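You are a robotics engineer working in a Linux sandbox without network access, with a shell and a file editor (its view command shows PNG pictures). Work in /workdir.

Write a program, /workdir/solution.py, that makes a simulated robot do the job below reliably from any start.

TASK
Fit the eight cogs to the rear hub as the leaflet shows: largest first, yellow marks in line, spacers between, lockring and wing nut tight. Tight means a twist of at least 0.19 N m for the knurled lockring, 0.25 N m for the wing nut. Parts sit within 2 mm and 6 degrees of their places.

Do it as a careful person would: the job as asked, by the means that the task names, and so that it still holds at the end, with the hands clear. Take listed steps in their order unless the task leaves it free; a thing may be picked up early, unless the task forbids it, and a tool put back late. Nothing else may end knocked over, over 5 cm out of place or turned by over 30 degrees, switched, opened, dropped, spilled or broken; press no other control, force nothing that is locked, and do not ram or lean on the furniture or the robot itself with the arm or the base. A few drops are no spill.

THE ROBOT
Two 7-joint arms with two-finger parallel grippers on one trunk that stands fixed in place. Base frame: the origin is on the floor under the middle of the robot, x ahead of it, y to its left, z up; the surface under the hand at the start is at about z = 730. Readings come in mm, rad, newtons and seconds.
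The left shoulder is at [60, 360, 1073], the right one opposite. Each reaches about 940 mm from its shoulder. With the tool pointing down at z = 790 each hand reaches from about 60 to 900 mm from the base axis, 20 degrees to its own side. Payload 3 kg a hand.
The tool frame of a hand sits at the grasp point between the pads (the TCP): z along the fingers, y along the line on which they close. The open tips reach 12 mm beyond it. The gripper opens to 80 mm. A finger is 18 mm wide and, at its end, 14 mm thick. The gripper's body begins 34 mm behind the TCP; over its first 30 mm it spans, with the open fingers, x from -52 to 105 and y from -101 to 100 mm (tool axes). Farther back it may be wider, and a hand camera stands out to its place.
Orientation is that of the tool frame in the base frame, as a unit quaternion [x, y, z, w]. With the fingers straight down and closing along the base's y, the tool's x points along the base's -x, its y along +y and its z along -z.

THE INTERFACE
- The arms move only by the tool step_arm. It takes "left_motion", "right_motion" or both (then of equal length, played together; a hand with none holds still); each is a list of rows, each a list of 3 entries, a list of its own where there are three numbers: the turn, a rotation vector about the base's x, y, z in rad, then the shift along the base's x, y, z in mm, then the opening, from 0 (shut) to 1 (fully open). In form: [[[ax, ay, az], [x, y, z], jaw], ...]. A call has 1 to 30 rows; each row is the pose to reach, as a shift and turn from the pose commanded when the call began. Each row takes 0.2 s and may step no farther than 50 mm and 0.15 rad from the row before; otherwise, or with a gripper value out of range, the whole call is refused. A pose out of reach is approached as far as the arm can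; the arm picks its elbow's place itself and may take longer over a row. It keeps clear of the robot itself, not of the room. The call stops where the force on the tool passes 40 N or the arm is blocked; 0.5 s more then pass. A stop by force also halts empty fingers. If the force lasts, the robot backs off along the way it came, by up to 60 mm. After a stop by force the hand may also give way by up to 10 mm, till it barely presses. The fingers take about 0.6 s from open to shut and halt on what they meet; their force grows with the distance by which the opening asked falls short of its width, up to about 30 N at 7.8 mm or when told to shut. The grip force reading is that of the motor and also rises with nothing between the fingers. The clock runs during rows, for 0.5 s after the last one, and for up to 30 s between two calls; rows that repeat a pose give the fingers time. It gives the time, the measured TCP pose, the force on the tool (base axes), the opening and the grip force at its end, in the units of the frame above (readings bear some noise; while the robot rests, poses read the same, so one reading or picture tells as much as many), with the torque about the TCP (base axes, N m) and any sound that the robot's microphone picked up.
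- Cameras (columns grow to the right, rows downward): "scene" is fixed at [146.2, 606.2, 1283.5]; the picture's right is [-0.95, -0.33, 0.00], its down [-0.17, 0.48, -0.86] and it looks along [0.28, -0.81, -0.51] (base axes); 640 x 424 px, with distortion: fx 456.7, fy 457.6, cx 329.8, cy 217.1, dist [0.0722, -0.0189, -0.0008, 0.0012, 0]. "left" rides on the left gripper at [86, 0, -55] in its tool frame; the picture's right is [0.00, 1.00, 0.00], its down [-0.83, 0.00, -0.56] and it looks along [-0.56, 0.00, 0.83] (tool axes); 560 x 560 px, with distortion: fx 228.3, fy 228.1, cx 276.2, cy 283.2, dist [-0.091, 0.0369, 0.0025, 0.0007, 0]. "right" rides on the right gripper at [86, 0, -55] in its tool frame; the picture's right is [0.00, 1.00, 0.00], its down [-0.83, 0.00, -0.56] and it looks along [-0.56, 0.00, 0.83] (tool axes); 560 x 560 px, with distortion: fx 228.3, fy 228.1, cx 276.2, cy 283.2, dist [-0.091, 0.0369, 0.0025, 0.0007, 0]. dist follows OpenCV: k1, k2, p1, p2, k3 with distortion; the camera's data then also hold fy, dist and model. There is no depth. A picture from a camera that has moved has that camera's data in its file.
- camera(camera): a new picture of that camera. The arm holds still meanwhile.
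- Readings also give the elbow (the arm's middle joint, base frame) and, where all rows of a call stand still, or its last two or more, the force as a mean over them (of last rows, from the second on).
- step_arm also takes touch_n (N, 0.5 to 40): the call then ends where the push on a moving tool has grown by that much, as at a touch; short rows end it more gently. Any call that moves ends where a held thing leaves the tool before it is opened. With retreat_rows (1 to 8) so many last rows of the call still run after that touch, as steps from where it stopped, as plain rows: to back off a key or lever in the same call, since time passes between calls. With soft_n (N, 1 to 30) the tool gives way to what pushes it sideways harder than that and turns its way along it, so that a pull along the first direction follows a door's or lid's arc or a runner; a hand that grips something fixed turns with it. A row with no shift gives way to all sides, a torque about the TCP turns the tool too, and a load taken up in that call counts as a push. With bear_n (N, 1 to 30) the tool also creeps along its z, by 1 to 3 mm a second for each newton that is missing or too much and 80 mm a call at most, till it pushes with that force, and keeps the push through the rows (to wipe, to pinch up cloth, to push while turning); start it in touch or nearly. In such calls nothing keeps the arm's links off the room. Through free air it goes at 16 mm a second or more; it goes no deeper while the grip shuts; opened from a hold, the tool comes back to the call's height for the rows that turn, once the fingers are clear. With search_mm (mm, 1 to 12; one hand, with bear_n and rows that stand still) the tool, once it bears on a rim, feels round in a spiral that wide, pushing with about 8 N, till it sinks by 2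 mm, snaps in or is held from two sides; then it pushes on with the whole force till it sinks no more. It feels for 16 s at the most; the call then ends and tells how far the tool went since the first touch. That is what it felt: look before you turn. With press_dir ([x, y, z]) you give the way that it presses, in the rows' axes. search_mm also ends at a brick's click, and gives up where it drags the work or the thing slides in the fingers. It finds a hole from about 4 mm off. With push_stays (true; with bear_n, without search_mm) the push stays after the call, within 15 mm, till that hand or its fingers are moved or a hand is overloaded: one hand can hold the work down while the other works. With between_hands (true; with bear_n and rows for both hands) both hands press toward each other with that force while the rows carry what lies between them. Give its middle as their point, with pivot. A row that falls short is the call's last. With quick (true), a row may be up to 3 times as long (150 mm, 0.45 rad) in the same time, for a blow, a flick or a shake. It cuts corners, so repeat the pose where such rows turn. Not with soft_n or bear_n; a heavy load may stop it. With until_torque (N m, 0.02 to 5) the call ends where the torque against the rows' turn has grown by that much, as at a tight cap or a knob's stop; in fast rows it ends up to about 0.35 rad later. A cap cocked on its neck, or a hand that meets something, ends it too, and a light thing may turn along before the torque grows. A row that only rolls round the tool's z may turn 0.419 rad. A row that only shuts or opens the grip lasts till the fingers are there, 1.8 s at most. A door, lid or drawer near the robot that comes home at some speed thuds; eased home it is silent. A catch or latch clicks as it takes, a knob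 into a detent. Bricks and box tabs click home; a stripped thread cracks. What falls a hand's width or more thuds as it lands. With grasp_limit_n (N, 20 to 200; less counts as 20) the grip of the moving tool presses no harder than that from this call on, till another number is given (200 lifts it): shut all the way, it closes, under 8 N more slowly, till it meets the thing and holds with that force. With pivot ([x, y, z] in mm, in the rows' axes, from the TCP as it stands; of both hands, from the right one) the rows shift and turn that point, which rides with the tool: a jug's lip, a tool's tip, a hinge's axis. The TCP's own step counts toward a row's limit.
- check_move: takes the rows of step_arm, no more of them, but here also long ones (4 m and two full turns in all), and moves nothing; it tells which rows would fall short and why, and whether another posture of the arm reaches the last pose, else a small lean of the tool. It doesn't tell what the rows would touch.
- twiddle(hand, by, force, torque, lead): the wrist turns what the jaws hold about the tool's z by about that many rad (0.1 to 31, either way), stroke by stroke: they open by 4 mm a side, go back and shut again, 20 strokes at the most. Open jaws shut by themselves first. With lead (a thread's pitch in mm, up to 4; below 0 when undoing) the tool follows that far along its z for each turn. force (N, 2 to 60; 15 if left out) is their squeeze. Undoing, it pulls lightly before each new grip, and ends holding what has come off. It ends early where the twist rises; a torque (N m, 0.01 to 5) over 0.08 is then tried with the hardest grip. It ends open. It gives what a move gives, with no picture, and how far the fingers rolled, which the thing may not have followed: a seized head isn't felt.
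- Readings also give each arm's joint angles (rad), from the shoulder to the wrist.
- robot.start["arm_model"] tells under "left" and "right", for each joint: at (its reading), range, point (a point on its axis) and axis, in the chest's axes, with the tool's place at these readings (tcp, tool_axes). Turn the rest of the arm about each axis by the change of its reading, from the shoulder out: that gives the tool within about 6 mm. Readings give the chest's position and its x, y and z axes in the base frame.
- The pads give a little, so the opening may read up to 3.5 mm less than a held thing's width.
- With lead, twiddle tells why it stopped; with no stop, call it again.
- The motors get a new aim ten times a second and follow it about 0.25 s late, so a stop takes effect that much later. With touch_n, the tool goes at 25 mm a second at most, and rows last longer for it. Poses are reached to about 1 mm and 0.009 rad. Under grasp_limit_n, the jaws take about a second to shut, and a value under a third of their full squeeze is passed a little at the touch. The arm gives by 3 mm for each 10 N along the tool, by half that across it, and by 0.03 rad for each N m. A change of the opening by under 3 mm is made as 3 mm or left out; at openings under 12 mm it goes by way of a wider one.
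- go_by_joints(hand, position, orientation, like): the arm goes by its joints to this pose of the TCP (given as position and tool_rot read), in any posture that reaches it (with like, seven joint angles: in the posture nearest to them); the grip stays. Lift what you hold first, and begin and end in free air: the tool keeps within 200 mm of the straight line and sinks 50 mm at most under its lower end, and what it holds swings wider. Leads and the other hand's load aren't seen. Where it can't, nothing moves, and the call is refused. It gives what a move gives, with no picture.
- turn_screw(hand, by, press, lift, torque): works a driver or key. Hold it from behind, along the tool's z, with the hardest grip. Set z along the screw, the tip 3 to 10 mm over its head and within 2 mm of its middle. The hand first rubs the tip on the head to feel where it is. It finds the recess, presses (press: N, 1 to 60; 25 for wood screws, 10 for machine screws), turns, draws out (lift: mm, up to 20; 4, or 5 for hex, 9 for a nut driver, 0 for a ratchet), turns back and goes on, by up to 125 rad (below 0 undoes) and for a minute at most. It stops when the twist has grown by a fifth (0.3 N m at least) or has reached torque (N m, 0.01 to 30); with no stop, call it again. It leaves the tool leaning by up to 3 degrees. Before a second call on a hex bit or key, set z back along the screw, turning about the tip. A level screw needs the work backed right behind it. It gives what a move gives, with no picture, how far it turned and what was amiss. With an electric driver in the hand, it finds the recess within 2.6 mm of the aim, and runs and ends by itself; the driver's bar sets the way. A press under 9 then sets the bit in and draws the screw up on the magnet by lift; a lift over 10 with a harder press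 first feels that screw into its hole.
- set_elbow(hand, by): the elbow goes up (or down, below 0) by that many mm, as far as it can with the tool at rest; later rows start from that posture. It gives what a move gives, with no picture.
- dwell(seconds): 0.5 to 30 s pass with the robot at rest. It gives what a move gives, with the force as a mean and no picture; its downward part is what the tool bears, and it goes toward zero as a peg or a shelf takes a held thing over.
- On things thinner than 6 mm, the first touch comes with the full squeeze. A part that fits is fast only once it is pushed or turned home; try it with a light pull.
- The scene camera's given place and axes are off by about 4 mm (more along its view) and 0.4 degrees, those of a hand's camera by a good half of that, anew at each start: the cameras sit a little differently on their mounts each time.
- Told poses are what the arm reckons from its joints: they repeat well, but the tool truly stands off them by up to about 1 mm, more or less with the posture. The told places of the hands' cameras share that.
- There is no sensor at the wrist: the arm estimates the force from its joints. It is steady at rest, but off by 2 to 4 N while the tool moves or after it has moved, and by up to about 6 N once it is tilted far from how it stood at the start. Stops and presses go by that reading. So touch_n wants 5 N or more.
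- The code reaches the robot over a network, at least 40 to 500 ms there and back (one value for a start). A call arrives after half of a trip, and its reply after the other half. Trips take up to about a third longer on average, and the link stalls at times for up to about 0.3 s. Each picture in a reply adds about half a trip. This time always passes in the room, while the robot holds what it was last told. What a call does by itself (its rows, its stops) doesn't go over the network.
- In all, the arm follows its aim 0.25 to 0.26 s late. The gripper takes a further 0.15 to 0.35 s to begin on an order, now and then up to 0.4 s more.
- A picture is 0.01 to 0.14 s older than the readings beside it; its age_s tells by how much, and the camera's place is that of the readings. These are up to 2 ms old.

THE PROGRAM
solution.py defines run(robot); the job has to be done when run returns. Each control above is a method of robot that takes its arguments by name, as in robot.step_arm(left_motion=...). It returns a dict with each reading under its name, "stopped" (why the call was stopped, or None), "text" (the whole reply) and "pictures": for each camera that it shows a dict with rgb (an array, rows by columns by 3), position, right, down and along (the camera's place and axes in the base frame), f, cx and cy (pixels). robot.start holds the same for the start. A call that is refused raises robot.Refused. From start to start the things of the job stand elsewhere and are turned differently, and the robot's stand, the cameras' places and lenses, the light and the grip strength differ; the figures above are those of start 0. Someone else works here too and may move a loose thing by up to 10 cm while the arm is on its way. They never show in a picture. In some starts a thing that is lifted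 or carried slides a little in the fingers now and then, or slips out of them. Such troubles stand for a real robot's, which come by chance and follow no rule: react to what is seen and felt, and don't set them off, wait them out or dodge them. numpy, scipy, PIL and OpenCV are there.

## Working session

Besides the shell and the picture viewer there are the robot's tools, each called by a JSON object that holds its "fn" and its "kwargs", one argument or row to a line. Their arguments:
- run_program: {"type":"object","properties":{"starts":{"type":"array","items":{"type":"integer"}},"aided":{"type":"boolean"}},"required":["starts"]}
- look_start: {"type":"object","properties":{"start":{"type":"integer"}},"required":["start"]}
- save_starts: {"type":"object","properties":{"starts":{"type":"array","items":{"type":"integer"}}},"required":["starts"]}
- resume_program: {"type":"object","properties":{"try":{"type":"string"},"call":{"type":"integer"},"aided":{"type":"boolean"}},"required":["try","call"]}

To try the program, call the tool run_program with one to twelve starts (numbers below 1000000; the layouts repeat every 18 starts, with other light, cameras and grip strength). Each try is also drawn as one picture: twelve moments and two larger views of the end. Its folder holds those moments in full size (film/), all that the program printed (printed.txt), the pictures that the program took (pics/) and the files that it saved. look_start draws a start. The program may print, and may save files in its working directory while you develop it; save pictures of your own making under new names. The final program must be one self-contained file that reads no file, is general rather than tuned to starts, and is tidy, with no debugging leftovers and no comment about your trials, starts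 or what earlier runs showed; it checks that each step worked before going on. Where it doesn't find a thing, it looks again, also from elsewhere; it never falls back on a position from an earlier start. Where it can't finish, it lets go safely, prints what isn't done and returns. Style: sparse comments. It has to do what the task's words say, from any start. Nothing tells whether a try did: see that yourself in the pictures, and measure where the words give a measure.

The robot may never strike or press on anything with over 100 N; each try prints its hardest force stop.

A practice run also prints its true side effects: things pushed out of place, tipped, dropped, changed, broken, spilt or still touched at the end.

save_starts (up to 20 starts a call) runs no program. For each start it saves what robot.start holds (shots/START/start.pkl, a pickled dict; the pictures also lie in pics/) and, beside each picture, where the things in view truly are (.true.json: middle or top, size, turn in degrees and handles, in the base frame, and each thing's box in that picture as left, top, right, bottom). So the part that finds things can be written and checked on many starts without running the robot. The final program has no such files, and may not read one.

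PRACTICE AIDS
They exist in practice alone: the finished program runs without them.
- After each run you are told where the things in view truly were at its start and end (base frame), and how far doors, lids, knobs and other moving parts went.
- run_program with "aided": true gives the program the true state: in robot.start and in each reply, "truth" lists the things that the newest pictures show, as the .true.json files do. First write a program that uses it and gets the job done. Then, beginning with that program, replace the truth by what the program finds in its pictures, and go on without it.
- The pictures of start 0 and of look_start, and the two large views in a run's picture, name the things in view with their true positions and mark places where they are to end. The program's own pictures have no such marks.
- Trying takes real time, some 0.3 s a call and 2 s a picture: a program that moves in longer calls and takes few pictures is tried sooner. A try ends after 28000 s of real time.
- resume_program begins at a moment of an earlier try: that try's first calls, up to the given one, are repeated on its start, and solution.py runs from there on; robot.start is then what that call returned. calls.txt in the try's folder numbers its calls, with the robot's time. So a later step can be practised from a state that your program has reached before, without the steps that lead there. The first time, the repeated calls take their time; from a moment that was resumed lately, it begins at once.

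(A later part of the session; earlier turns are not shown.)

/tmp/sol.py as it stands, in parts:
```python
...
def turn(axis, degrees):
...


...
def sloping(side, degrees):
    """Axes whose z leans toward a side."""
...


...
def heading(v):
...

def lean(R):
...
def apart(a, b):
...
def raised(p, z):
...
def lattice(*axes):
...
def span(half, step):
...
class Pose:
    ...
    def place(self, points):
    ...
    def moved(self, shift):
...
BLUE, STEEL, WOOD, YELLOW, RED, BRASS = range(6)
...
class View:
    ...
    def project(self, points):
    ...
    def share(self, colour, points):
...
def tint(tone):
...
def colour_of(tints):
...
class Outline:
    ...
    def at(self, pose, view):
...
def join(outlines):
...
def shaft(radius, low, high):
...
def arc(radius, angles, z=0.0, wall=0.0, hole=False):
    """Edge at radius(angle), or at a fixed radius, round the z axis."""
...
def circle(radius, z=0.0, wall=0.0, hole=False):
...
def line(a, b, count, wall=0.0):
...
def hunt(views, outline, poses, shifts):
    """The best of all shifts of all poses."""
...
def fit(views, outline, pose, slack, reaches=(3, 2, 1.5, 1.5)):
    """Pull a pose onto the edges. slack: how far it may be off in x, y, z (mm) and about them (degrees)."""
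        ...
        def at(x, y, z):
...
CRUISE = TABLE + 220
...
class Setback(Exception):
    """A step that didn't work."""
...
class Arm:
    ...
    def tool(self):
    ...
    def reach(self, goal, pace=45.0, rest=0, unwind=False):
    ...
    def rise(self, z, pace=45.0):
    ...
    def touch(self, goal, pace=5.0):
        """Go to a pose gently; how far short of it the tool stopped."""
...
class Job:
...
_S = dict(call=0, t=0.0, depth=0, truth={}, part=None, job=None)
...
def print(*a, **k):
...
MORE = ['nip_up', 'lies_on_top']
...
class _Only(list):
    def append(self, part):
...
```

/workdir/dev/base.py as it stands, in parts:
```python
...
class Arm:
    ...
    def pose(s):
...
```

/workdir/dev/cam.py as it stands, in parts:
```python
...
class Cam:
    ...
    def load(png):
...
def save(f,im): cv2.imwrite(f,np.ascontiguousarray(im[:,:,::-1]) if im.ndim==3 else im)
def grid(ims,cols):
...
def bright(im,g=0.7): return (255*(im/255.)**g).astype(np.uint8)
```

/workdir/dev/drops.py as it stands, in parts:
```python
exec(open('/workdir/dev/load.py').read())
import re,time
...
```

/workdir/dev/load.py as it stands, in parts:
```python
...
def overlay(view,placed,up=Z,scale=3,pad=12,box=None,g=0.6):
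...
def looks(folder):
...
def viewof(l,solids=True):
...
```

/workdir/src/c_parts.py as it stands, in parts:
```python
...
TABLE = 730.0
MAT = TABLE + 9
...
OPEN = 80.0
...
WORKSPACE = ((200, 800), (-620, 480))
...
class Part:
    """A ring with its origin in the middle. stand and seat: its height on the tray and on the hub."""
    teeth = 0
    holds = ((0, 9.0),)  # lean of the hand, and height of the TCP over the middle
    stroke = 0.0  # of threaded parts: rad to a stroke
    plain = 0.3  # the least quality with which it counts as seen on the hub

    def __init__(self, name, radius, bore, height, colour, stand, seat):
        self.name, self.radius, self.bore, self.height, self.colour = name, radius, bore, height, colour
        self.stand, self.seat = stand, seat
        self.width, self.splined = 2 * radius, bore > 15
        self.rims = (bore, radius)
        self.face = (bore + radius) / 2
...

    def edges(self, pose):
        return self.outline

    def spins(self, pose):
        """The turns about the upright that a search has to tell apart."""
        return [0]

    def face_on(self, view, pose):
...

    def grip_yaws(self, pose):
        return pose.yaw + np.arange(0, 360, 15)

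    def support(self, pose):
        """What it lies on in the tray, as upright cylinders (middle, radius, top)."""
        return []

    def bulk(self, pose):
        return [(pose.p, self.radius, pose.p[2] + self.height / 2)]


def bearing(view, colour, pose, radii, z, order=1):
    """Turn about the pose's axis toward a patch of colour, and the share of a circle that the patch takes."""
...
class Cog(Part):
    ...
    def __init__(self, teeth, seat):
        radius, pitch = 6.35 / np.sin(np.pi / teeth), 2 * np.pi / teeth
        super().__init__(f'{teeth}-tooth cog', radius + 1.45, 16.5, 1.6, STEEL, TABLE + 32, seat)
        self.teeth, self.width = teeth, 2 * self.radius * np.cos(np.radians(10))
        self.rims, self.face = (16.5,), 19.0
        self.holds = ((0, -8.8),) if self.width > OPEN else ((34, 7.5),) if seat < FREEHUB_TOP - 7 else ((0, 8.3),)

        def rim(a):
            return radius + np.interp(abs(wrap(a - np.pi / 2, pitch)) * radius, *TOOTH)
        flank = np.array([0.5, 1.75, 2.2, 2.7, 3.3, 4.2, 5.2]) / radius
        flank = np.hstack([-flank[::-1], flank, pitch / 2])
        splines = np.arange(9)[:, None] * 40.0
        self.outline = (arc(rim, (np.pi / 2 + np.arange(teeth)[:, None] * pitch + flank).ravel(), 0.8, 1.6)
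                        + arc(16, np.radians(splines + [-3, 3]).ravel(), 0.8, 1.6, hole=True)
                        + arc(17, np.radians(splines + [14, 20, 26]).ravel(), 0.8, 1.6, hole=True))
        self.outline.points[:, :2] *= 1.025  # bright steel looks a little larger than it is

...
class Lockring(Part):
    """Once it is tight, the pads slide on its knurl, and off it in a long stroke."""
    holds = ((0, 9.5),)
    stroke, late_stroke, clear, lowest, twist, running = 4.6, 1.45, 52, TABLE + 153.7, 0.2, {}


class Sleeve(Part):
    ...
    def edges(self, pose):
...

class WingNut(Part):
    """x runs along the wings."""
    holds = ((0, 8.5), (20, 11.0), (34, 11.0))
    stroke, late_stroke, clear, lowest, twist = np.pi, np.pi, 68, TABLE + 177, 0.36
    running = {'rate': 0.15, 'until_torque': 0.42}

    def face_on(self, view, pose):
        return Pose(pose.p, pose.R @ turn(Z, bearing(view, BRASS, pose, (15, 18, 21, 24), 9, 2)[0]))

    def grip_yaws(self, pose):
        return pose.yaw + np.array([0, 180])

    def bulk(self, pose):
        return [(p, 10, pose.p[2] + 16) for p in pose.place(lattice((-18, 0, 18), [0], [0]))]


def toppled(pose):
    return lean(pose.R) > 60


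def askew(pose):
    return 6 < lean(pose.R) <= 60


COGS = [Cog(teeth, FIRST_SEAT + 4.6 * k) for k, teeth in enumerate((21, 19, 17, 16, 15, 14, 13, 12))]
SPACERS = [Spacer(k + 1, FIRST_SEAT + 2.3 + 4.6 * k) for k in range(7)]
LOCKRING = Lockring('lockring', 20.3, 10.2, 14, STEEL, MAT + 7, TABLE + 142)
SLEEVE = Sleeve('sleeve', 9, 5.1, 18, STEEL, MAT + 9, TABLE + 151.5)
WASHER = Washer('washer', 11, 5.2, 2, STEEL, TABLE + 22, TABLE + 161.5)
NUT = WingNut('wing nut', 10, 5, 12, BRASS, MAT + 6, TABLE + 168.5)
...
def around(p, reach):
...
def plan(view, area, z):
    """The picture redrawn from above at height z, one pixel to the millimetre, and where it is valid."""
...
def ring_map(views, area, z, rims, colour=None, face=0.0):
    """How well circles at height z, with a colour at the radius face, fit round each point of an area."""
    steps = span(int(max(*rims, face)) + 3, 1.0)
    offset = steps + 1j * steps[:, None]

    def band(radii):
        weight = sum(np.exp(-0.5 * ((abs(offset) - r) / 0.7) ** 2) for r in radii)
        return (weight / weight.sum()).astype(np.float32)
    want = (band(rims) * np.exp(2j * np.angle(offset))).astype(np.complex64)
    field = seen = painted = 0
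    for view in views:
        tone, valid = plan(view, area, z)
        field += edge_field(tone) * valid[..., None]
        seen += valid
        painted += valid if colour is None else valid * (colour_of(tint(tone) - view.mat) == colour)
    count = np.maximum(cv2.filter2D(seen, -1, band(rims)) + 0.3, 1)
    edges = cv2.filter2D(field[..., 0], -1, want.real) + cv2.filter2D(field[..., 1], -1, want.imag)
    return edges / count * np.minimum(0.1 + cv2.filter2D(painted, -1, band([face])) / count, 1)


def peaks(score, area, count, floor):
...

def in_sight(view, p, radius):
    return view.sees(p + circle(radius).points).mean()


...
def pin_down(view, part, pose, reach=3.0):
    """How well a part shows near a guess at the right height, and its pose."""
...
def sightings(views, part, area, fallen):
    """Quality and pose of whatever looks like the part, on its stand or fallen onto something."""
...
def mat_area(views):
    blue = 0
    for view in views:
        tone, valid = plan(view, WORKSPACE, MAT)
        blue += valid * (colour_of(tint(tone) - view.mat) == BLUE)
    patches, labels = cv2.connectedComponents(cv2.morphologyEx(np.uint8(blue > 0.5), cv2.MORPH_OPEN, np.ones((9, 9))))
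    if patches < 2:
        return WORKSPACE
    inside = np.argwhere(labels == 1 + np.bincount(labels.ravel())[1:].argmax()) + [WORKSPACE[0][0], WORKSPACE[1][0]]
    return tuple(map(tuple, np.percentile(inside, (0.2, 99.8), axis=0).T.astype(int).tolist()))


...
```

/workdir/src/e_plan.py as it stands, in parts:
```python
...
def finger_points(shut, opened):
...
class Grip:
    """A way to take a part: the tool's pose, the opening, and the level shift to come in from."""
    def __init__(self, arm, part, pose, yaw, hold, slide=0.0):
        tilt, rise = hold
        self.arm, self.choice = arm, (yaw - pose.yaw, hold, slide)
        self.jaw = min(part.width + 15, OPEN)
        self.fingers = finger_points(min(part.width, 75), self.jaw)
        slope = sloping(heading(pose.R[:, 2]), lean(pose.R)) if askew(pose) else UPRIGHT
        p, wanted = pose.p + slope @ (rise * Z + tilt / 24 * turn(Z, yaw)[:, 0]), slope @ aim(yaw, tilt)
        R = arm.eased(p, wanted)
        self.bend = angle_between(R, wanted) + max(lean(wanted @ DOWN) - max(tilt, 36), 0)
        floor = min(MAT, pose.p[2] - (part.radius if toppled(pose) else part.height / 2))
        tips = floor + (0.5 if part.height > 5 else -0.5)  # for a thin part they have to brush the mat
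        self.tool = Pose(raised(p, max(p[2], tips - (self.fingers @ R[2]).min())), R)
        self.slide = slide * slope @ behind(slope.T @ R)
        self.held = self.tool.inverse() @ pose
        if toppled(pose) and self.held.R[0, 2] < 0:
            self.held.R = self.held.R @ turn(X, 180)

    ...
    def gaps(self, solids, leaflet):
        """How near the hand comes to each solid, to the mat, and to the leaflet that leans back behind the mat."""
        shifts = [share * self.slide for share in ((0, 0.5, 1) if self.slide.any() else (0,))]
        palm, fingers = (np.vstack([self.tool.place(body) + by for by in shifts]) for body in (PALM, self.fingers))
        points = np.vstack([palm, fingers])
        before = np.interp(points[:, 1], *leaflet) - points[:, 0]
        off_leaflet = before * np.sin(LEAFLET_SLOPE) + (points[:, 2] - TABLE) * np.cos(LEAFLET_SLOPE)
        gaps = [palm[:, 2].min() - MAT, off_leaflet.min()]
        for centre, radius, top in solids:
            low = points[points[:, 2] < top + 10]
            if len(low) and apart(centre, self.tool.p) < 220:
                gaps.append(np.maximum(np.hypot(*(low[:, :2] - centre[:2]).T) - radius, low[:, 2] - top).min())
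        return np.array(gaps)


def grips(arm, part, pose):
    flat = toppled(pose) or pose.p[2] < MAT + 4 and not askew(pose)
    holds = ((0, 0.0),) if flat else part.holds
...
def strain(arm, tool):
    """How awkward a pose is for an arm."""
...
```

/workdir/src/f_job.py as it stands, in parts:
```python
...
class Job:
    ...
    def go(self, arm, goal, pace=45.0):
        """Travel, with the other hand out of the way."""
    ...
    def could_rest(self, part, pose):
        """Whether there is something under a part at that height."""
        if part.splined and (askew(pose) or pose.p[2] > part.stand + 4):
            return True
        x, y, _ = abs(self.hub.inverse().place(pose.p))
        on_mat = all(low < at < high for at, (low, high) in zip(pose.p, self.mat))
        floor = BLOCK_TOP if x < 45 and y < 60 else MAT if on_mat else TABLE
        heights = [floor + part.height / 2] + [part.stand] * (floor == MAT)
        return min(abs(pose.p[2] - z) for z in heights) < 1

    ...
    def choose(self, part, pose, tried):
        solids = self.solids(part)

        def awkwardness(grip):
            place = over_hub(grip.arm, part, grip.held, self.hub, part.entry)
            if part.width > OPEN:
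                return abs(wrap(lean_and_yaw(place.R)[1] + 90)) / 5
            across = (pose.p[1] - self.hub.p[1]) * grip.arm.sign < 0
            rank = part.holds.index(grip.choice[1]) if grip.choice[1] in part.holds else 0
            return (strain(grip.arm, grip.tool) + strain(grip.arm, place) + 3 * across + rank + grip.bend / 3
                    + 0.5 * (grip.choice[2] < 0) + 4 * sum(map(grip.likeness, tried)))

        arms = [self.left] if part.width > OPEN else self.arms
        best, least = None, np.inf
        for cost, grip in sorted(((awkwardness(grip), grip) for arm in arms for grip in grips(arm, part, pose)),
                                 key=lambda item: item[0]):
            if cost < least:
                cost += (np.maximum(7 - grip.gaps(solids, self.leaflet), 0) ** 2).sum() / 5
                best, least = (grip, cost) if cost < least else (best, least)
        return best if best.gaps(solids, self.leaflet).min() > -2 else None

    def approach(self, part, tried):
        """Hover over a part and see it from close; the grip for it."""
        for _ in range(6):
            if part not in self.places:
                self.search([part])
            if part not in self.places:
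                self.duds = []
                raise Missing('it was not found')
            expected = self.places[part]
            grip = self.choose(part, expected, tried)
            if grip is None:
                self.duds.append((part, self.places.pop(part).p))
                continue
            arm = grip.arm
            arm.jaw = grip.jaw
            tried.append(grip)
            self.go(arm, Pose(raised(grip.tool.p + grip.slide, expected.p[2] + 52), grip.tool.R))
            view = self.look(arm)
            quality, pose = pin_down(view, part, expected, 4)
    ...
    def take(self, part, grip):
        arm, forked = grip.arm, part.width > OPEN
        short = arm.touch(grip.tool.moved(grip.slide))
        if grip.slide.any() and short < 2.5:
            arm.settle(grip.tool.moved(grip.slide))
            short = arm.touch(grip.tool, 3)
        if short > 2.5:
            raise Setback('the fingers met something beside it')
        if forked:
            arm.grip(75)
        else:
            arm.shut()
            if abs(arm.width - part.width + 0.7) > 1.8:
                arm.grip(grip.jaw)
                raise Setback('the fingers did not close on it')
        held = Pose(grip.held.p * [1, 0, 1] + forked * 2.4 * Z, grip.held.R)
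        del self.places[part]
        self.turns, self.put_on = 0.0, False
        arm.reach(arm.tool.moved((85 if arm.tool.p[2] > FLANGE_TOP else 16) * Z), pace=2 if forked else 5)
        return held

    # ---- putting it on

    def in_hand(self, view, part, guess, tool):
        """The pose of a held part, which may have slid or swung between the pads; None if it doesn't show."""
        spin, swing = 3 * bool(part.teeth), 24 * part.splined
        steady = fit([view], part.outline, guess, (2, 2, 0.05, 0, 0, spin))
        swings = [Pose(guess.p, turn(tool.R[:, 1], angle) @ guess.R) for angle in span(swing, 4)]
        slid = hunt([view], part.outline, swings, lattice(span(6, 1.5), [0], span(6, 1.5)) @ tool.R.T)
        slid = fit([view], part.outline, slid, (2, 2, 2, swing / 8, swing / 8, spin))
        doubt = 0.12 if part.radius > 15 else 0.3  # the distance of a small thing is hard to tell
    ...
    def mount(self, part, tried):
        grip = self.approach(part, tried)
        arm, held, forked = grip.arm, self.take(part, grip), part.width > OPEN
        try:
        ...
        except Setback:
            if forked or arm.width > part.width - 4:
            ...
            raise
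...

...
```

View /tmp/o.png

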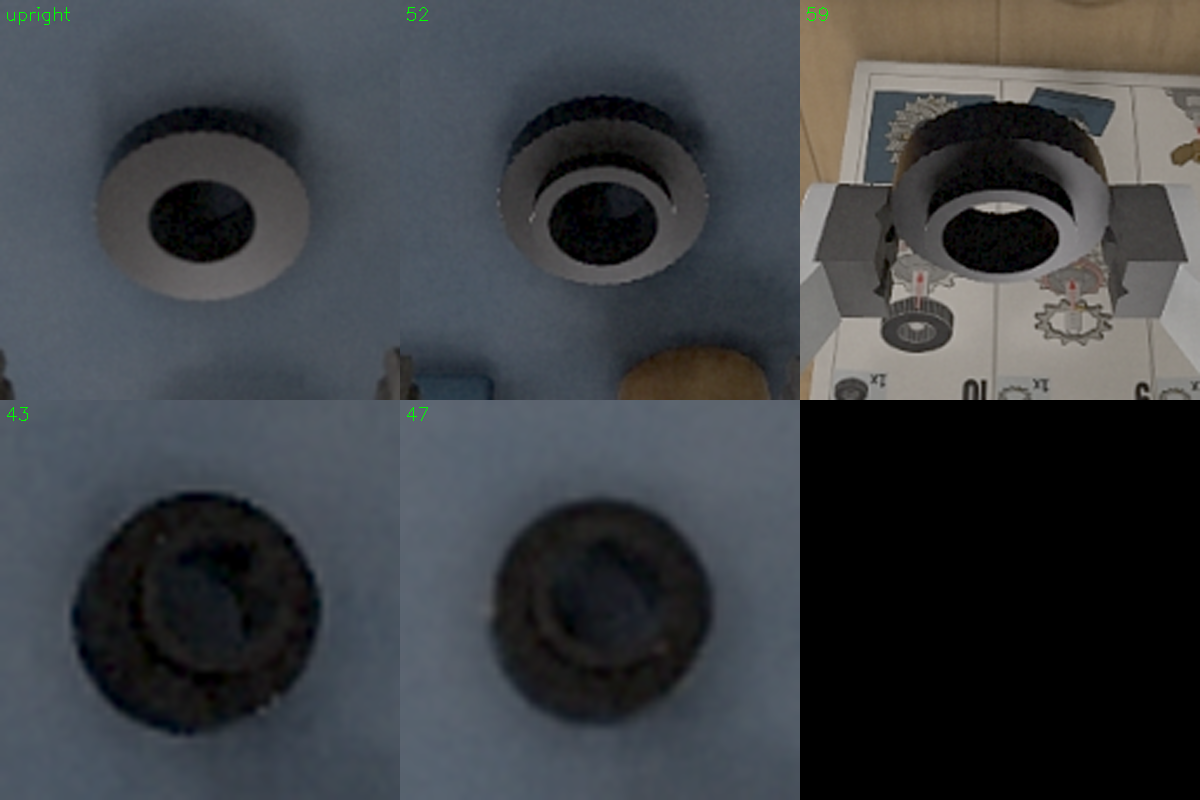

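```bash
cd /workdir; cat > /tmp/a.py <<'E'
exec(open('/workdir/dev/load.py').read())
L=looks('037_start106')
V=[viewof(L[c]) for c in (567,571,591,732,877)]
boss=circle(10,-6)+circle(5,-6)+shaft(10,-5,5)+arc(10,np.radians(np.arange(30,151,10)),6)
poses=[Pose([472,-335,750.5],turn(Z,y)@turn(X,l)) for y in range(0,360,10) for l in (110,120,130)]
p=hunt(V,boss,poses,lattice(span(6,1),span(6,1),span(2,1)))
p=fit(V,boss,p,(3,3,3,8,8,8),(3,3,2,2,1.5,1.5))
z=p.R[:,2]; print(p.p,'lean',lean(p.R),'d',heading(z))
p=Pose(p.p,turn(Z,heading(z)+90)@turn(X,lean(p.R)))
ims=[]
for v in V[:4]:
    ims.append(overlay(v,boss.at(p,v),p.R[:,2],scale=4,box=100 if v.pose.p[2]>900 else 130)[:400,:400])
rows=[]
for v in (V[0],V[1],V[3]):
    xs,zs=np.meshgrid(np.arange(-32,32,0.1),np.arange(22,-12,-0.1))
    uv=v.project(p.place(np.dstack([xs,1.5+0*xs,zs]).reshape(-1,3))).reshape(*xs.shape,2)
    im=np.ascontiguousarray(bright(cv2.remap(v.rgb,uv[...,0],uv[...,1],cv2.INTER_CUBIC),0.6))
    for x in range(-30,31,5): cv2.line(im,(320+10*x,0),(320+10*x,340),(255,255,255) if x%10==0 else (90,90,90),1)
    for zz in range(-10,21,5): cv2.line(im,(0,220-10*zz),(640,220-10*zz),(255,255,255) if zz%10==0 else (90,90,90),1)
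    rows.append(im)
save('/tmp/o.png',grid(rows+[cv2.resize(grid(ims,2),(340,340))],2))
E
python3 /tmp/a.py
```

```text
[ 471.17 -333.34  749.32] lean 124.68793387480164 d -9.512642612632204
```

View /tmp/o.png

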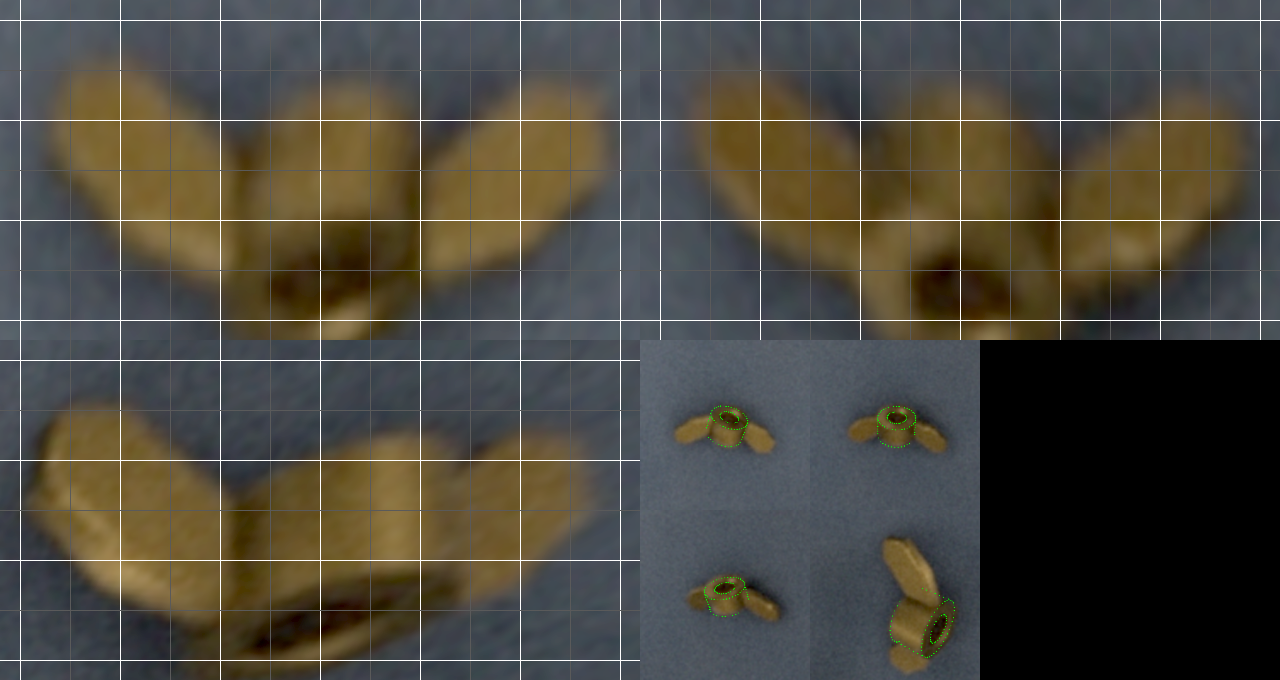

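```bash
cd /workdir; cp -r src /tmp/src_v1; python3 - <<'E'
import re
def sub(f,a,b,n=1):
    s=open(f).read(); assert s.count(a)==n,(f,a,s.count(a)); open(f,'w').write(s.replace(a,b))
c='src/c_parts.py'
sub(c,'''    def grip_yaws(self, pose):
        return pose.yaw + np.arange(0, 360, 15)
''','''    def grip_yaws(self, pose):
        return heading(pose.R[:, 2]) + np.array([0, 180]) if toppled(pose) else pose.yaw + np.array(self.sides)

    def handle(self, pose):
        """Where the fingers take it, and how wide it is there."""
        return pose.p, self.width

    def depth(self, pose):
        """How far under its middle it rests."""
        return self.radius if toppled(pose) else self.height / 2
''')
sub(c,'''    stroke = 0.0  # of threaded parts''','''    sides = range(0, 360, 15)  # turns of the hand about it
    stroke = 0.0  # of threaded parts''')
sub(c,'''    def edges(self, pose):
        return self.outline

    def spins(self, pose):
        """The turns about the upright that a search has to tell apart."""
        return [0]
''','''    def edges(self, pose):
        return self.on_side if toppled(pose) else self.outline

    def spins(self, pose):
        """The turns about the upright that a search has to tell apart."""
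        return np.arange(0, 360, 10) if toppled(pose) else [0]
''')
sub(c,'''    def grip_yaws(self, pose):
        return pose.yaw + np.arange(0, 360, 10 if self.width > OPEN else 20)

''','')
sub(c,'''        self.rims, self.face = (16.5,), 19.0
''','''        self.rims, self.face, self.sides = (16.5,), 19.0, range(0, 360, 10 if self.width > OPEN else 20)
''')
sub(c,'''    def edges(self, pose):
        return self.on_side if toppled(pose) else self.outline

    def spins(self, pose):
        return np.arange(0, 180, 10) if toppled(pose) else [0]

''','')
sub(c,'''
    def grip_yaws(self, pose):
        return heading(pose.R[:, 2]) + np.array([0, 180]) if toppled(pose) else super().grip_yaws(pose)
''','')
sub(c,'''    holds = ((0, 9.5),)
''','''    holds = ((0, 9.5), (20, 10.0), (34, 10.0))
''')
a=open(c).read(); i=a.index('class WingNut'); j=a.index('    def bulk',i)
a=a[:i]+'''class WingNut(Part):
    """x runs along the wings. Toppled, it lies on its boss, or leans further till the wings touch too."""
    holds, sides = ((0, 8.5), (20, 11.0), (34, 11.0)), (0, 180)
    stroke, late_stroke, clear, lowest, twist = np.pi, np.pi, 68, TABLE + 177, 0.36
    running = {'rate': 0.15, 'until_torque': 0.42}
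    wing = np.array([(11, 1.5, -4.5), (21, 1.5, 0.5), (27, 1.5, 7), (27.3, 1.5, 11), (24.5, 1.5, 14.5),
                     (20, 1.5, 14.5), (11, 1.5, 6.5)])
    on_side = join([line(a, b, 5) for corners in (wing, wing * [-1, 1, 1]) for a, b in zip(corners, corners[1:])]
                   + [arc(10, np.radians(np.arange(20, 161, 10)), z) for z in (-6, 6)])

    def face_on(self, view, pose):
        spin = 0 if toppled(pose) else bearing(view, BRASS, pose, (15, 18, 21, 24), 9, 2)[0]
        return Pose(pose.p, pose.R @ turn(Z, spin))

    def looks_right(self, view, pose):
        if toppled(pose):
            return view.share(BRASS, pose.place([(x, 1.5, z + 0.6 * abs(x)) for x in (-23, -19, -15, 15, 19, 23)
                                                 for z in (-8, -6, -4)]))
        return super().looks_right(view, pose)

    def guesses(self, views, area, z, fallen):
        spots = patches(views, area, z + 4.6, BRASS) if fallen else []
        return super().guesses(views, area, z, fallen) + [Pose(raised(xy, z + 4.6), turn(X, angle))
                                                          for xy in spots for angle in (90, 128)]

    def handle(self, pose):
        return (pose.place([0, 0, 12.5]), 54.5) if toppled(pose) else super().handle(pose)

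'''+a[j:]
open(c,'w').write(a)
sub(c,'''def in_sight(view, p, radius):''','''def painted(views, area, z, colour):
    """For each point of an area at height z, in how many views it has that colour."""
    plans = [(view, *plan(view, area, z)) for view in views]
    return sum(valid * (colour_of(tint(tone) - view.mat) == colour) for view, tone, valid in plans)


def patches(views, area, z, colour):
    return peaks(cv2.GaussianBlur(painted(views, area, z, colour), (0, 0), 6), area, 3, 0.3)


def in_sight(view, p, radius):''')
sub(c,'''    blue = 0
    for view in views:
        tone, valid = plan(view, WORKSPACE, MAT)
        blue += valid * (colour_of(tint(tone) - view.mat) == BLUE)
    patches, labels = cv2.connectedComponents(cv2.morphologyEx(np.uint8(blue > 0.5), cv2.MORPH_OPEN, np.ones((9, 9))))
    if patches < 2:
''','''    blue = np.uint8(painted(views, WORKSPACE, MAT, BLUE) > 0.5)
    count, labels = cv2.connectedComponents(cv2.morphologyEx(blue, cv2.MORPH_OPEN, np.ones((9, 9))))
    if count < 2:
''')
sub(c,'''    field = seen = painted = 0
''','''    field = seen = coloured = 0
''')
sub(c,'''        painted += valid if colour''','''        coloured += valid if colour''')
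sub(c,'''cv2.filter2D(painted, -1''','''cv2.filter2D(coloured, -1''')
e='src/e_plan.py'
sub(e,'''        self.jaw = min(part.width + 15, OPEN)
        self.fingers = finger_points(min(part.width, 75), self.jaw)
''','''        middle, self.width = part.handle(pose)
        self.jaw = min(self.width + 15, OPEN)
        self.fingers = finger_points(min(self.width, 75), self.jaw)
''')
sub(e,'p, wanted = pose.p + slope','p, wanted = middle + slope')
sub(e,'''pose.p[2] - (part.radius if toppled(pose) else part.height / 2))''','pose.p[2] - part.depth(pose))')
sub(e,'''        return np.array(gaps)
''','''        return np.array(gaps)

    def crowding(self, solids, leaflet):
        return (np.maximum(7 - self.gaps(solids, leaflet), 0) ** 2).sum() / 5
''')
f='src/f_job.py'
sub(f,'cost += (np.maximum(7 - grip.gaps(solids, self.leaflet), 0) ** 2).sum() / 5','cost += grip.crowding(solids, self.leaflet)')
sub(f,'heights = [floor + part.height / 2] +','heights = [floor + part.depth(pose)] +')
sub(f,'if abs(arm.width - part.width + 0.7) > 1.8:','if abs(arm.width - grip.width + 0.7) > 1.8:')
sub(f,'''    # ---- putting it on
''','''    def tip_up(self, part, grip):
        """Take a toppled wing nut by its wing tips and set it down in a clear place, a step nearer to upright."""
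        arm, pose, solids = grip.arm, self.places[part], self.solids(part)
        backward = grip.tool.R[:, 0] @ pose.R[:, 2] < 0  # the hand can only lean away from its camera
        hold = (0, 6.5) if backward else (35, 11.5) if lean(pose.R) > 110 else (52, 16.8)
        spots = lattice(*(np.arange(low + 50, high - 50, 25) for low, high in self.mat), [part.stand])
        rest = min((Grip(arm, part, Pose(p), 180 * backward, hold) for p in spots),
                   key=lambda rest: strain(arm, rest.tool) + rest.bend + rest.crowding(solids, self.leaflet)
                   + apart(rest.tool.p, pose.p) / 100 + 100 * (apart(rest.tool.p, self.hub.p) < 150))
        self.take(part, grip)
        self.go(arm, rest.tool.moved(20 * Z), 15)
        arm.touch(rest.tool)
        arm.grip(grip.jaw)
        arm.rise(CRUISE - 15)
        self.lost_at = rest.tool.p

    # ---- putting it on
''')
sub(f,'''        grip = self.approach(part, tried)
        arm, held''','''        for _ in range(6):
            grip = self.approach(part, tried)
            if not (part is NUT and toppled(self.places[part])):
                break
            self.tip_up(part, grip)
            tried.clear()
        else:
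            raise Setback('it would not stand up')
        arm, held''')
E
cat > /tmp/a.py <<'E'
exec(open('/workdir/dev/load.py').read())
import time
L=looks('037_start106'); K=[c for c in sorted(L) if c>560 and 'search' in L[c]['by'] and 'look_down' in L[c]['by']]
for a,b in zip(K[:24:2],K[1:24:2]):
    V=[viewof(L[a]),viewof(L[b])]; m=(L[a]['p']+L[b]['p'])/2
    t=time.time(); S=sorted(sightings(V,NUT,around(m-[40,0,0],150),True),key=lambda s:-s[0])
    print(a,b,'%.1fs'%(time.time()-t),len(S),[('%.2f'%q,p.p.round(1).tolist(),round(lean(p.R)),round(heading(p.R[:,2]))) for q,p in S[:4]])
p0=Pose([471,-333,749.6],turn(Z,80)@turn(X,128))
V=[viewof(L[c]) for c in (567,571,591,732)]
for l in (90,120,128,135):
    print(l,[ '%.2f'%pin_down(v,NUT,Pose(p0.p,turn(X,l)),4)[0] for v in V])
E=NUT.on_side+circle(5,-6)+circle(10,-6)
p=fit(V,E,pin_down(V[3],NUT,p0,4)[1],(3,3,3,8,8,8)); print(p.p,lean(p.R),p.R[2,0])
ims=[cv2.resize(overlay(v,NUT.on_side.at(p,v),p.R[:,2],scale=5,box=80 if v.pose.p[2]>900 else 140),(480,480)) for v in V]
save('/tmp/o.png',grid(ims,2))
E
python3 /tmp/a.py
```

```text
567 571 3.0s 13 [('0.54', [471.7, -333.9, 740.6], 128, -8), ('0.48', [469.0, -330.7, 763.6], 128, -8), ('0.45', [470.2, -332.4, 749.6], 128, -9), ('0.37', [470.1, -332.3, 740.6], 90, -12)]
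575 579 1.4s 12 [('0.57', [470.2, -332.9, 749.6], 128, -7), ('0.53', [471.3, -334.1, 740.6], 128, -6), ('0.43', [468.8, -330.7, 763.6], 128, -9), ('0.40', [469.8, -332.6, 740.6], 90, -11)]
583 587 2.7s 19 [('0.59', [480.3, -332.0, 763.6], 128, -5), ('0.57', [470.8, -332.8, 749.6], 128, -7), ('0.42', [474.3, -331.5, 749.6], 90, -7), ('0.33', [484.6, -331.6, 763.6], 90, -3)]
591 594 2.0s 4 [('0.17', [472.7, -307.9, 763.6], 90, -40), ('0.16', [477.9, -308.2, 763.6], 128, 174), ('0.13', [474.8, -310.0, 749.6], 90, -19), ('0.12', [482.4, -307.1, 749.6], 128, 152)]
597 600 2.1s 4 [('0.17', [491.5, -308.4, 763.6], 90, 168), ('0.15', [480.9, -312.7, 749.6], 90, -51), ('0.06', [488.8, -309.3, 763.6], 128, -162), ('0.04', [483.4, -309.0, 749.6], 128, -171)]
604 607 1.1s 0 []
610 613 1.0s 0 []
617 621 0.9s 0 []
625 629 1.1s 0 []
644 648 1.0s 0 []
652 656 1.1s 0 []
660 664 1.2s 0 []
90 ['0.38', '0.38', '0.16', '0.20']
120 ['0.57', '0.52', '0.49', '0.43']
128 ['0.53', '0.45', '0.53', '0.54']
135 ['0.42', '0.44', '0.46', '0.40']
[ 470.72 -332.92  749.35] 127.29929807989764 0.03778246942985532
```

View /tmp/o.png

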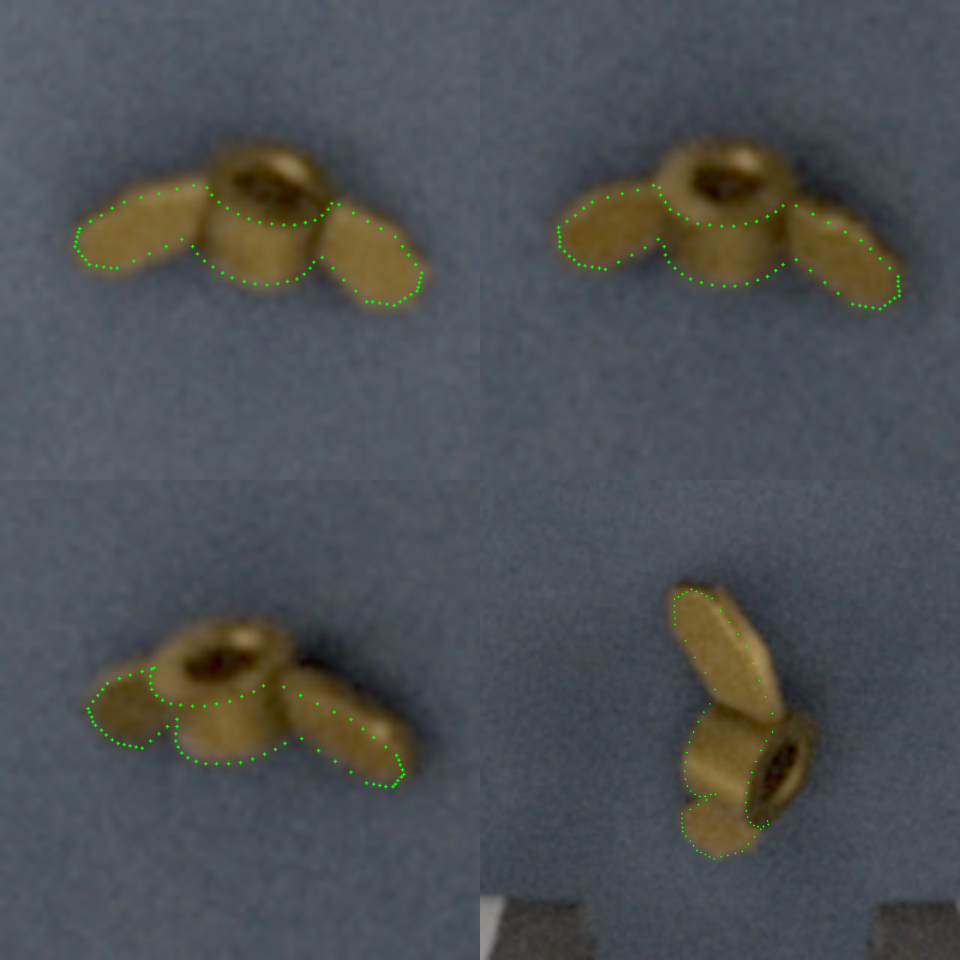

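```bash
cd /workdir; cat > /tmp/a.py <<'E'
exec(open('/workdir/dev/load.py').read())
L=looks('037_start106')
V=[viewof(L[c]) for c in (567,571,579,583,587,591,732)]
p0=Pose([470.7,-333,749.6],turn(Z,82)@turn(X,128))
def model(w,y,extra):
    w=np.array([(x,y,z) for x,z in w])
    return join([line(a,b,5) for c in (w,w*[-1,1,1]) for a,b in zip(c,c[1:])]+extra)
up=lambda z:arc(10,np.radians(np.arange(20,161,10)),z)
W0=[(11,-4.5),(21,.5),(27,7),(27.3,11),(24.5,14.5),(20,14.5),(11,6.5)]
W1=[(11,-5.3),(21.5,0),(27.5,6.5),(28,11),(25,15),(20,15.3),(11,7)]
W2=[(11,-5.3),(21.5,0),(27.8,7),(28,11.5),(24.5,15.5),(19.5,15.3),(11,6.5)]
for nm,w,y,ex in (('W0',W0,1.5,[up(6),up(-6)]),('W0 y0',W0,0,[up(6),up(-6)]),('W1',W1,0,[up(6),up(-6)]),('W1 1',W1,1,[up(6),up(-6)]),('W2',W2,0.5,[up(6),up(-6)]),
    ('W1 c',W1,0.5,[up(6),circle(10,-6)]),('W1 cc',W1,0.5,[up(6),circle(10,-6),circle(5,-6)])):
    NUT.on_side=model(w,y,ex)
    print(nm,*[' | '+' '.join('%.2f'%pin_down(v,NUT,Pose(p0.p,turn(X,l)),4)[0] for v in V) for l in (126,90)])
E
python3 /tmp/a.py
```

```text
W0  | 0.59 0.53 0.58 0.53 0.59 0.54 0.57  | 0.37 0.38 0.35 0.42 0.42 0.17 0.20
W0 y0  | 0.52 0.49 0.55 0.54 0.59 0.56 0.46  | 0.37 0.38 0.35 0.41 0.41 0.27 0.31
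W1  | 0.63 0.59 0.60 0.60 0.67 0.57 0.50  | 0.39 0.41 0.39 0.43 0.41 0.24 0.30
W1 1  | 0.67 0.55 0.61 0.61 0.67 0.56 0.63  | 0.39 0.42 0.44 0.45 0.43 0.20 0.19
W2  | 0.64 0.58 0.59 0.61 0.65 0.57 0.59  | 0.37 0.38 0.40 0.44 0.40 0.20 0.26
W1 c  | 0.64 0.61 0.58 0.51 0.64 0.58 0.58  | 0.36 0.37 0.40 0.34 0.35 0.42 0.27
W1 cc  | 0.59 0.56 0.58 0.53 0.68 0.56 0.58  | 0.41 0.39 0.41 0.29 0.30 0.39 0.23
```

```bash
cd /workdir; python3 - <<'E'
c='src/c_parts.py'; s=open(c).read()
a=s.index('    wing = np.array'); b=s.index('    on_side = join')
s=s[:a]+"    wing = np.insert([(11, -5.3), (21.5, 0), (27.5, 6.5), (28, 11), (25, 15), (20, 15.3), (11, 7)], 1, 1.0, axis=1)\n"+s[b:]
s=s.replace('(90, 128)','(90, 126)')
open(c,'w').write(s)
E
cat > dev/plan_n.py <<'E'
MORE.append('tip_up')
def setup(n, robot):
    _S['limit'] = 700; _S['only'] = [NUT]; _S['n'] = 0
    rng = np.random.default_rng(n + 100)
    def lu(self, arm, part, held):
        _S['n'] += 1
        print('UPRIGHT_IN_HAND', _S['n'] - 1)
        if _S['n'] > 3: raise TimeoutError
        start = arm.tool
        arm.rise(rng.uniform(880, 945))
        t = rng.uniform(0, 0.5)
        arm.reach(Pose(raised(start.p + t * (self.hub.p - start.p), arm.tool.p[2]), sloping(rng.uniform(0, 360), rng.uniform(0, 15)) @ start.R))
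        arm.grip(OPEN); arm.grip(0)
        print('DROPPED'); raise Setback('dropped on purpose')
    Job.line_up = lu
E
dev/mk dev/plan_n.py
```

```text
1770 solution.py
```

{"fn": "run_program", "kwargs": {
  "starts": [16],
  "aided": true
}}

```text
start 16: the program ran to its end; ended at 702 s after 440 calls; force stops 0; side effects: none; picture: runs/038_start16/film.png
truly, at the start (base frame, mm): twenty-one tooth cog middle [545.0, 150.0, 762.0], turned -80.0 degrees; cog spacer middle [650.0, -190.0, 756.0], turned -90.0 degrees; nineteen tooth cog middle [440.0, 245.0, 762.0], turned -115.0 degrees; cog spacer middle [650.0, -270.0, 756.0], turned -90.0 degrees; seventeen tooth cog middle [660.0, 150.0, 762.0], turned -60.0 degrees; cog spacer middle [650.0, -350.0, 756.0], turned -90.0 degrees; sixteen tooth cog middle [660.0, 255.0, 762.0], turned -105.0 degrees; cog spacer middle [575.0, -230.0, 756.0], turned -90.0 degrees; fifteen tooth cog middle [432.0, 135.0, 762.0], turned -90.0 degrees; cog spacer middle [575.0, -310.0, 756.0], turned -90.0 degrees; fourteen tooth cog middle [545.0, 260.0, 762.0], turned -70.0 degrees; cog spacer middle [575.0, -390.0, 756.0], turned -90.0 degrees; thirteen tooth cog middle [660.0, 55.0, 762.0], turned -125.0 degrees; cog spacer middle [500.0, -190.0, 756.0], turned -90.0 degrees; twelve tooth cog middle [545.0, 47.0, 762.0], turned -75.0 degrees; axle sleeve middle [542.0, 93.0, 748.0], turned -55.0 degrees
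truly, at the end (base frame, mm): twenty-one tooth cog middle [545.0, 150.0, 762.0], turned -80.0 degrees; cog spacer middle [650.0, -190.0, 756.0], turned -90.0 degrees; nineteen tooth cog middle [440.0, 245.0, 762.0], turned -115.0 degrees; cog spacer middle [650.0, -270.0, 756.0], turned -90.0 degrees; seventeen tooth cog middle [660.0, 150.0, 762.0], turned -60.0 degrees; cog spacer middle [650.0, -350.0, 756.0], turned -90.0 degrees; sixteen tooth cog middle [660.0, 255.0, 762.0], turned -105.0 degrees; cog spacer middle [575.0, -230.0, 756.0], turned -90.0 degrees; fifteen tooth cog middle [432.0, 135.0, 762.0], turned -90.0 degrees; cog spacer middle [575.0, -310.0, 756.0], turned -90.0 degrees; fourteen tooth cog middle [545.0, 260.0, 762.0], turned -70.0 degrees; cog spacer middle [575.0, -390.0, 756.0], turned -90.0 degrees; thirteen tooth cog middle [660.0, 55.0, 762.0], turned -125.0 degrees; cog spacer middle [433.0, -231.0, 751.0], turned -30.0 degrees; twelve tooth cog middle [545.0, 47.0, 762.0], turned -75.0 degrees; axle sleeve middle [542.0, 93.0, 748.0], turned -55.0 degrees
```

```bash
cd /workdir; grep -E "pin |DROP|UPRIGHT|! |tip_up|take_stock None .|approach Grip|Error|CHECK" runs/038_start16/log.txt | cut -c1-170 | head -60
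```

```text
  23.8 #15   < take_stock None cpu 8.4 21g:0.84(547 150 762) sp1:0.79(575 -309 757) 19g:0.70(442 244 762) sp2:0.79(651 -268 757) 17g:0.79(662 150 762) sp3:0.78(575 -389 7
  38.2 #18    pin wing nut 0.87 P(440.2 -334.7 745.0 y-91.0 l0.0) true []
  38.2 #18   < approach Grip(right 440.2 -335.5 756.0 y-91.0 t20.0 ((20, 11.0), 0)) cpu 0.1
  47.2 #22    UPRIGHT_IN_HAND 0
  54.7 #26    DROPPED
  54.7 #26   ! thread_on dropped on purpose
  54.7 #26  ! mount dropped on purpose
  69.0 #36     < take_stock None cpu 1.3 wit:0.53(481 -215 750)
  75.2 #39    pin wing nut 0.54 P(480.6 -217.3 749.6 y-45.1 l90.0) true []
  75.2 #39   < approach Grip(right 471.8 -226.2 751.5 y44.9 t0.0 ((0, 0.0), 0)) cpu 1.5
  75.2 #39   > tip_up wing nut Grip(right 471.8 -226.2 751.5 y44.9 t0.0 ((0, 0.0), 0))
 100.5 #49   < tip_up None cpu 1.4
 108.4 #56     < take_stock None cpu 1.0 wit:0.82(452 -254 745)
 116.7 #60    pin wing nut 0.85 P(451.3 -255.1 745.0 y-75.3 l0.0) true []
 116.7 #60   < approach Grip(right 451.5 -255.9 756.0 y-75.3 t20.0 ((20, 11.0), 0)) cpu 1.2
 125.5 #64    UPRIGHT_IN_HAND 1
 133.0 #68    DROPPED
 133.0 #68   ! thread_on dropped on purpose
 133.0 #68  ! mount dropped on purpose
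 146.5 #78     < take_stock None cpu 1.4 
 154.9 #84     < take_stock None cpu 1.4 wit:0.52(432 -221 750)
 161.4 #87    pin wing nut 0.20 P(432.6 -223.0 749.6 y146.5 l90.0) true []
 161.4 #87    < take_stock None cpu 1.0 
 172.0 #94     < take_stock None cpu 1.6 
 179.2 #99     < take_stock None cpu 1.4 
 189.9 #106     < take_stock None cpu 1.0 
 199.6 #113     < take_stock None cpu 0.5 
 209.3 #120     < take_stock None cpu 0.5 
 216.5 #125     < take_stock None cpu 1.6 
 226.7 #131     < take_stock None cpu 1.6 
 238.4 #139     < take_stock None cpu 1.9 
 250.1 #147     < take_stock None cpu 1.5 
 250.1 #147   ! approach it was not found
 250.1 #147  ! mount it was not found
 264.3 #154    CHECK wing nut 0.02 dz 4.3 []
 272.4 #159    CHECK wing nut 0.02 dz 13.8 []
 282.8 #166     < take_stock None cpu 1.6 
 293.7 #174     < take_stock None cpu 1.6 
 305.4 #182     < take_stock None cpu 1.6 
 317.9 #190     < take_stock None cpu 1.6 
 328.4 #197     < take_stock None cpu 1.6 
 343.4 #206     < take_stock None cpu 0.6 
 351.6 #212     < take_stock None cpu 1.3 wit:0.52(432 -221 750)
 357.9 #215    pin wing nut 0.17 P(433.0 -223.2 749.6 y146.8 l90.0) true []
 357.9 #215    < take_stock None cpu 0.7 
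 368.3 #222     < take_stock None cpu 1.2 
 375.3 #227     < take_stock None cpu 1.3 
 385.6 #234     < take_stock None cpu 1.0 
 395.5 #241     < take_stock None cpu 0.6 
 404.9 #248     < take_stock None cpu 0.5 
 411.6 #253     < take_stock None cpu 1.3 
 420.2 #259     < take_stock None cpu 1.5 
 431.8 #267     < take_stock None cpu 1.5 
 443.4 #275     < take_stock None cpu 1.3 
 443.4 #275   ! approach it was not found
 443.4 #275  ! mount it was not found
 457.4 #282    CHECK wing nut 0.01 dz 4.4 []
 465.8 #287    CHECK wing nut 0.02 dz 12.4 []
 476.1 #294     < take_stock None cpu 1.5 
 487.1 #302     < take_stock None cpu 1.5 
```

```bash
cd /workdir; cat >> dev/load.py <<'E'
def crop(v,p,r=40,label='',model=None,size=400):
    p=np.array(p,float); h=int(np.clip(r*228/np.linalg.norm(v.pose.p-p),20,140))
    uv=v.project(p[None])[0].astype(int); lo=np.clip(uv-h,0,560-2*h)
    im=cv2.resize(bright(v.rgb[lo[1]:lo[1]+2*h,lo[0]:lo[0]+2*h],0.6),(size,size),interpolation=cv2.INTER_CUBIC)
    if model is not None:
        for a in v.project(model.points): cv2.circle(im,tuple(((a-lo+.5)*size/2/h).astype(int).tolist()),1,(0,255,0),-1)
    cv2.putText(im,label,(5,20),0,0.6,(0,255,0)); return im
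E
cat > /tmp/a.py <<'E'
exec(open('/workdir/dev/load.py').read())
L=looks('038_start16'); print(sorted(L)[:30])
ims=[]
for c,p in ((36,(481,-215,750)),(39,(481,-215,750)),(78,(432,-221,750)),(80,(432,-221,750)),(84,(432,-221,750)),(87,(432,-221,750))):
    c=min(L,key=lambda k:abs(k-c)); v=viewof(L[c]); q,pp=max((pin_down(v,NUT,Pose([p[0],p[1],749.6],turn(X,l)),4) for l in (90,126)),key=lambda s:s[0])
    ims.append(crop(v,p,45,'%d %.2f %.0f'%(c,q,lean(pp.R)),NUT.on_side.at(pp,v)))
save('/tmp/o.png',grid(ims,3))
E
python3 /tmp/a.py; dev/lg 038_start16 39 50 170
```

```text
[7, 9, 11, 13, 15, 18, 33, 36, 39, 52, 56, 60, 75, 78, 81, 84, 87, 91, 94, 96, 99, 102, 106, 110, 113, 116, 120, 122, 125, 128]
 75.2 #39 pin wing nut 0.54 P(480.6 -217.3 749.6 y-45.1 l90.0) true []
 75.2 #39 < approach Grip(right 471.8 -226.2 751.5 y44.9 t0.0 ((0, 0.0), 0))
 75.2 #39 > tip_up wing nut Grip(right 471.8 -226.2 751.5 y44.9 t0.0 ((0, 0.0), 0))
 80.2 #40 . r 11 472.0 -225.6 751.7 y44.8 t0.2 w 69.2 g 0.1 F [2.3, -2.9, 0.8] Tz 0.12 q7 -0.3 {touch_n: 8} 
 82.7 #41 . r 3 472.2 -225.7 751.8 y44.8 t0.2 w 53.8 g 17.9 F [1.6, -3.1, 1.1] Tz 0.1 q7 -0.3 {grasp_limit_n: 20} 
 84.2 #42 . r 3 472.2 -225.7 751.8 y44.8 t0.2 w 53.5 g 36.0 F [1.5, -2.9, 1.1] Tz 0.1 q7 -0.3 {grasp_limit_n: 200} 
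 85.8 #43 . r 4 471.9 -226.0 767.1 y44.8 t0.3 w 53.5 g 35.7 F [1.7, -1.2, -2.5] Tz -0.08 q7 -0.3 
 88.9 #44 . r 11 471.7 -226.6 930.7 y44.8 t0.1 w 53.5 g 35.4 F [1.9, 0.8, -1.9] Tz -0.07 q7 -0.5 
 91.5 #45 . r 9 440.7 -252.5 949.8 y-0.1 t51.8 w 53.5 g 35.4 F [3.7, -3.0, -1.3] Tz -0.22 q7 0.2 
 95.1 #46 . r 14 440.0 -253.3 781.9 y0.1 t52.1 w 53.5 g 35.3 F [2.7, -1.4, 1.4] Tz 0.23 q7 0.1 
 96.9 #47 . r 5 440.3 -252.2 761.9 y-0.0 t52.1 w 53.5 g 35.6 F [1.3, -1.6, 3.1] Tz -0.07 q7 0.1 {touch_n: 8} 
 98.8 #48 . r 3 440.2 -252.3 761.9 y0.1 t52.1 w 69.4 g 0.1 F [1.5, -2.3, 1.1] Tz -0.05 q7 0.1 
 100.5 #49 . r 4 440.0 -253.0 934.6 y0.1 t51.8 w 69.4 g 0.0 F [1.8, -0.9, -0.2] Tz -0.09 q7 0.2 
 100.5 #49 < tip_up None
 100.5 #49 > search [wing nut]
 102.0 #50 . r 3 497.8 -292.9 950.2 y-0.1 t34.4 w 69.4 g 0.0 F [1.0, -1.4, -1.2] Tz -0.05 q7 0.1 
```

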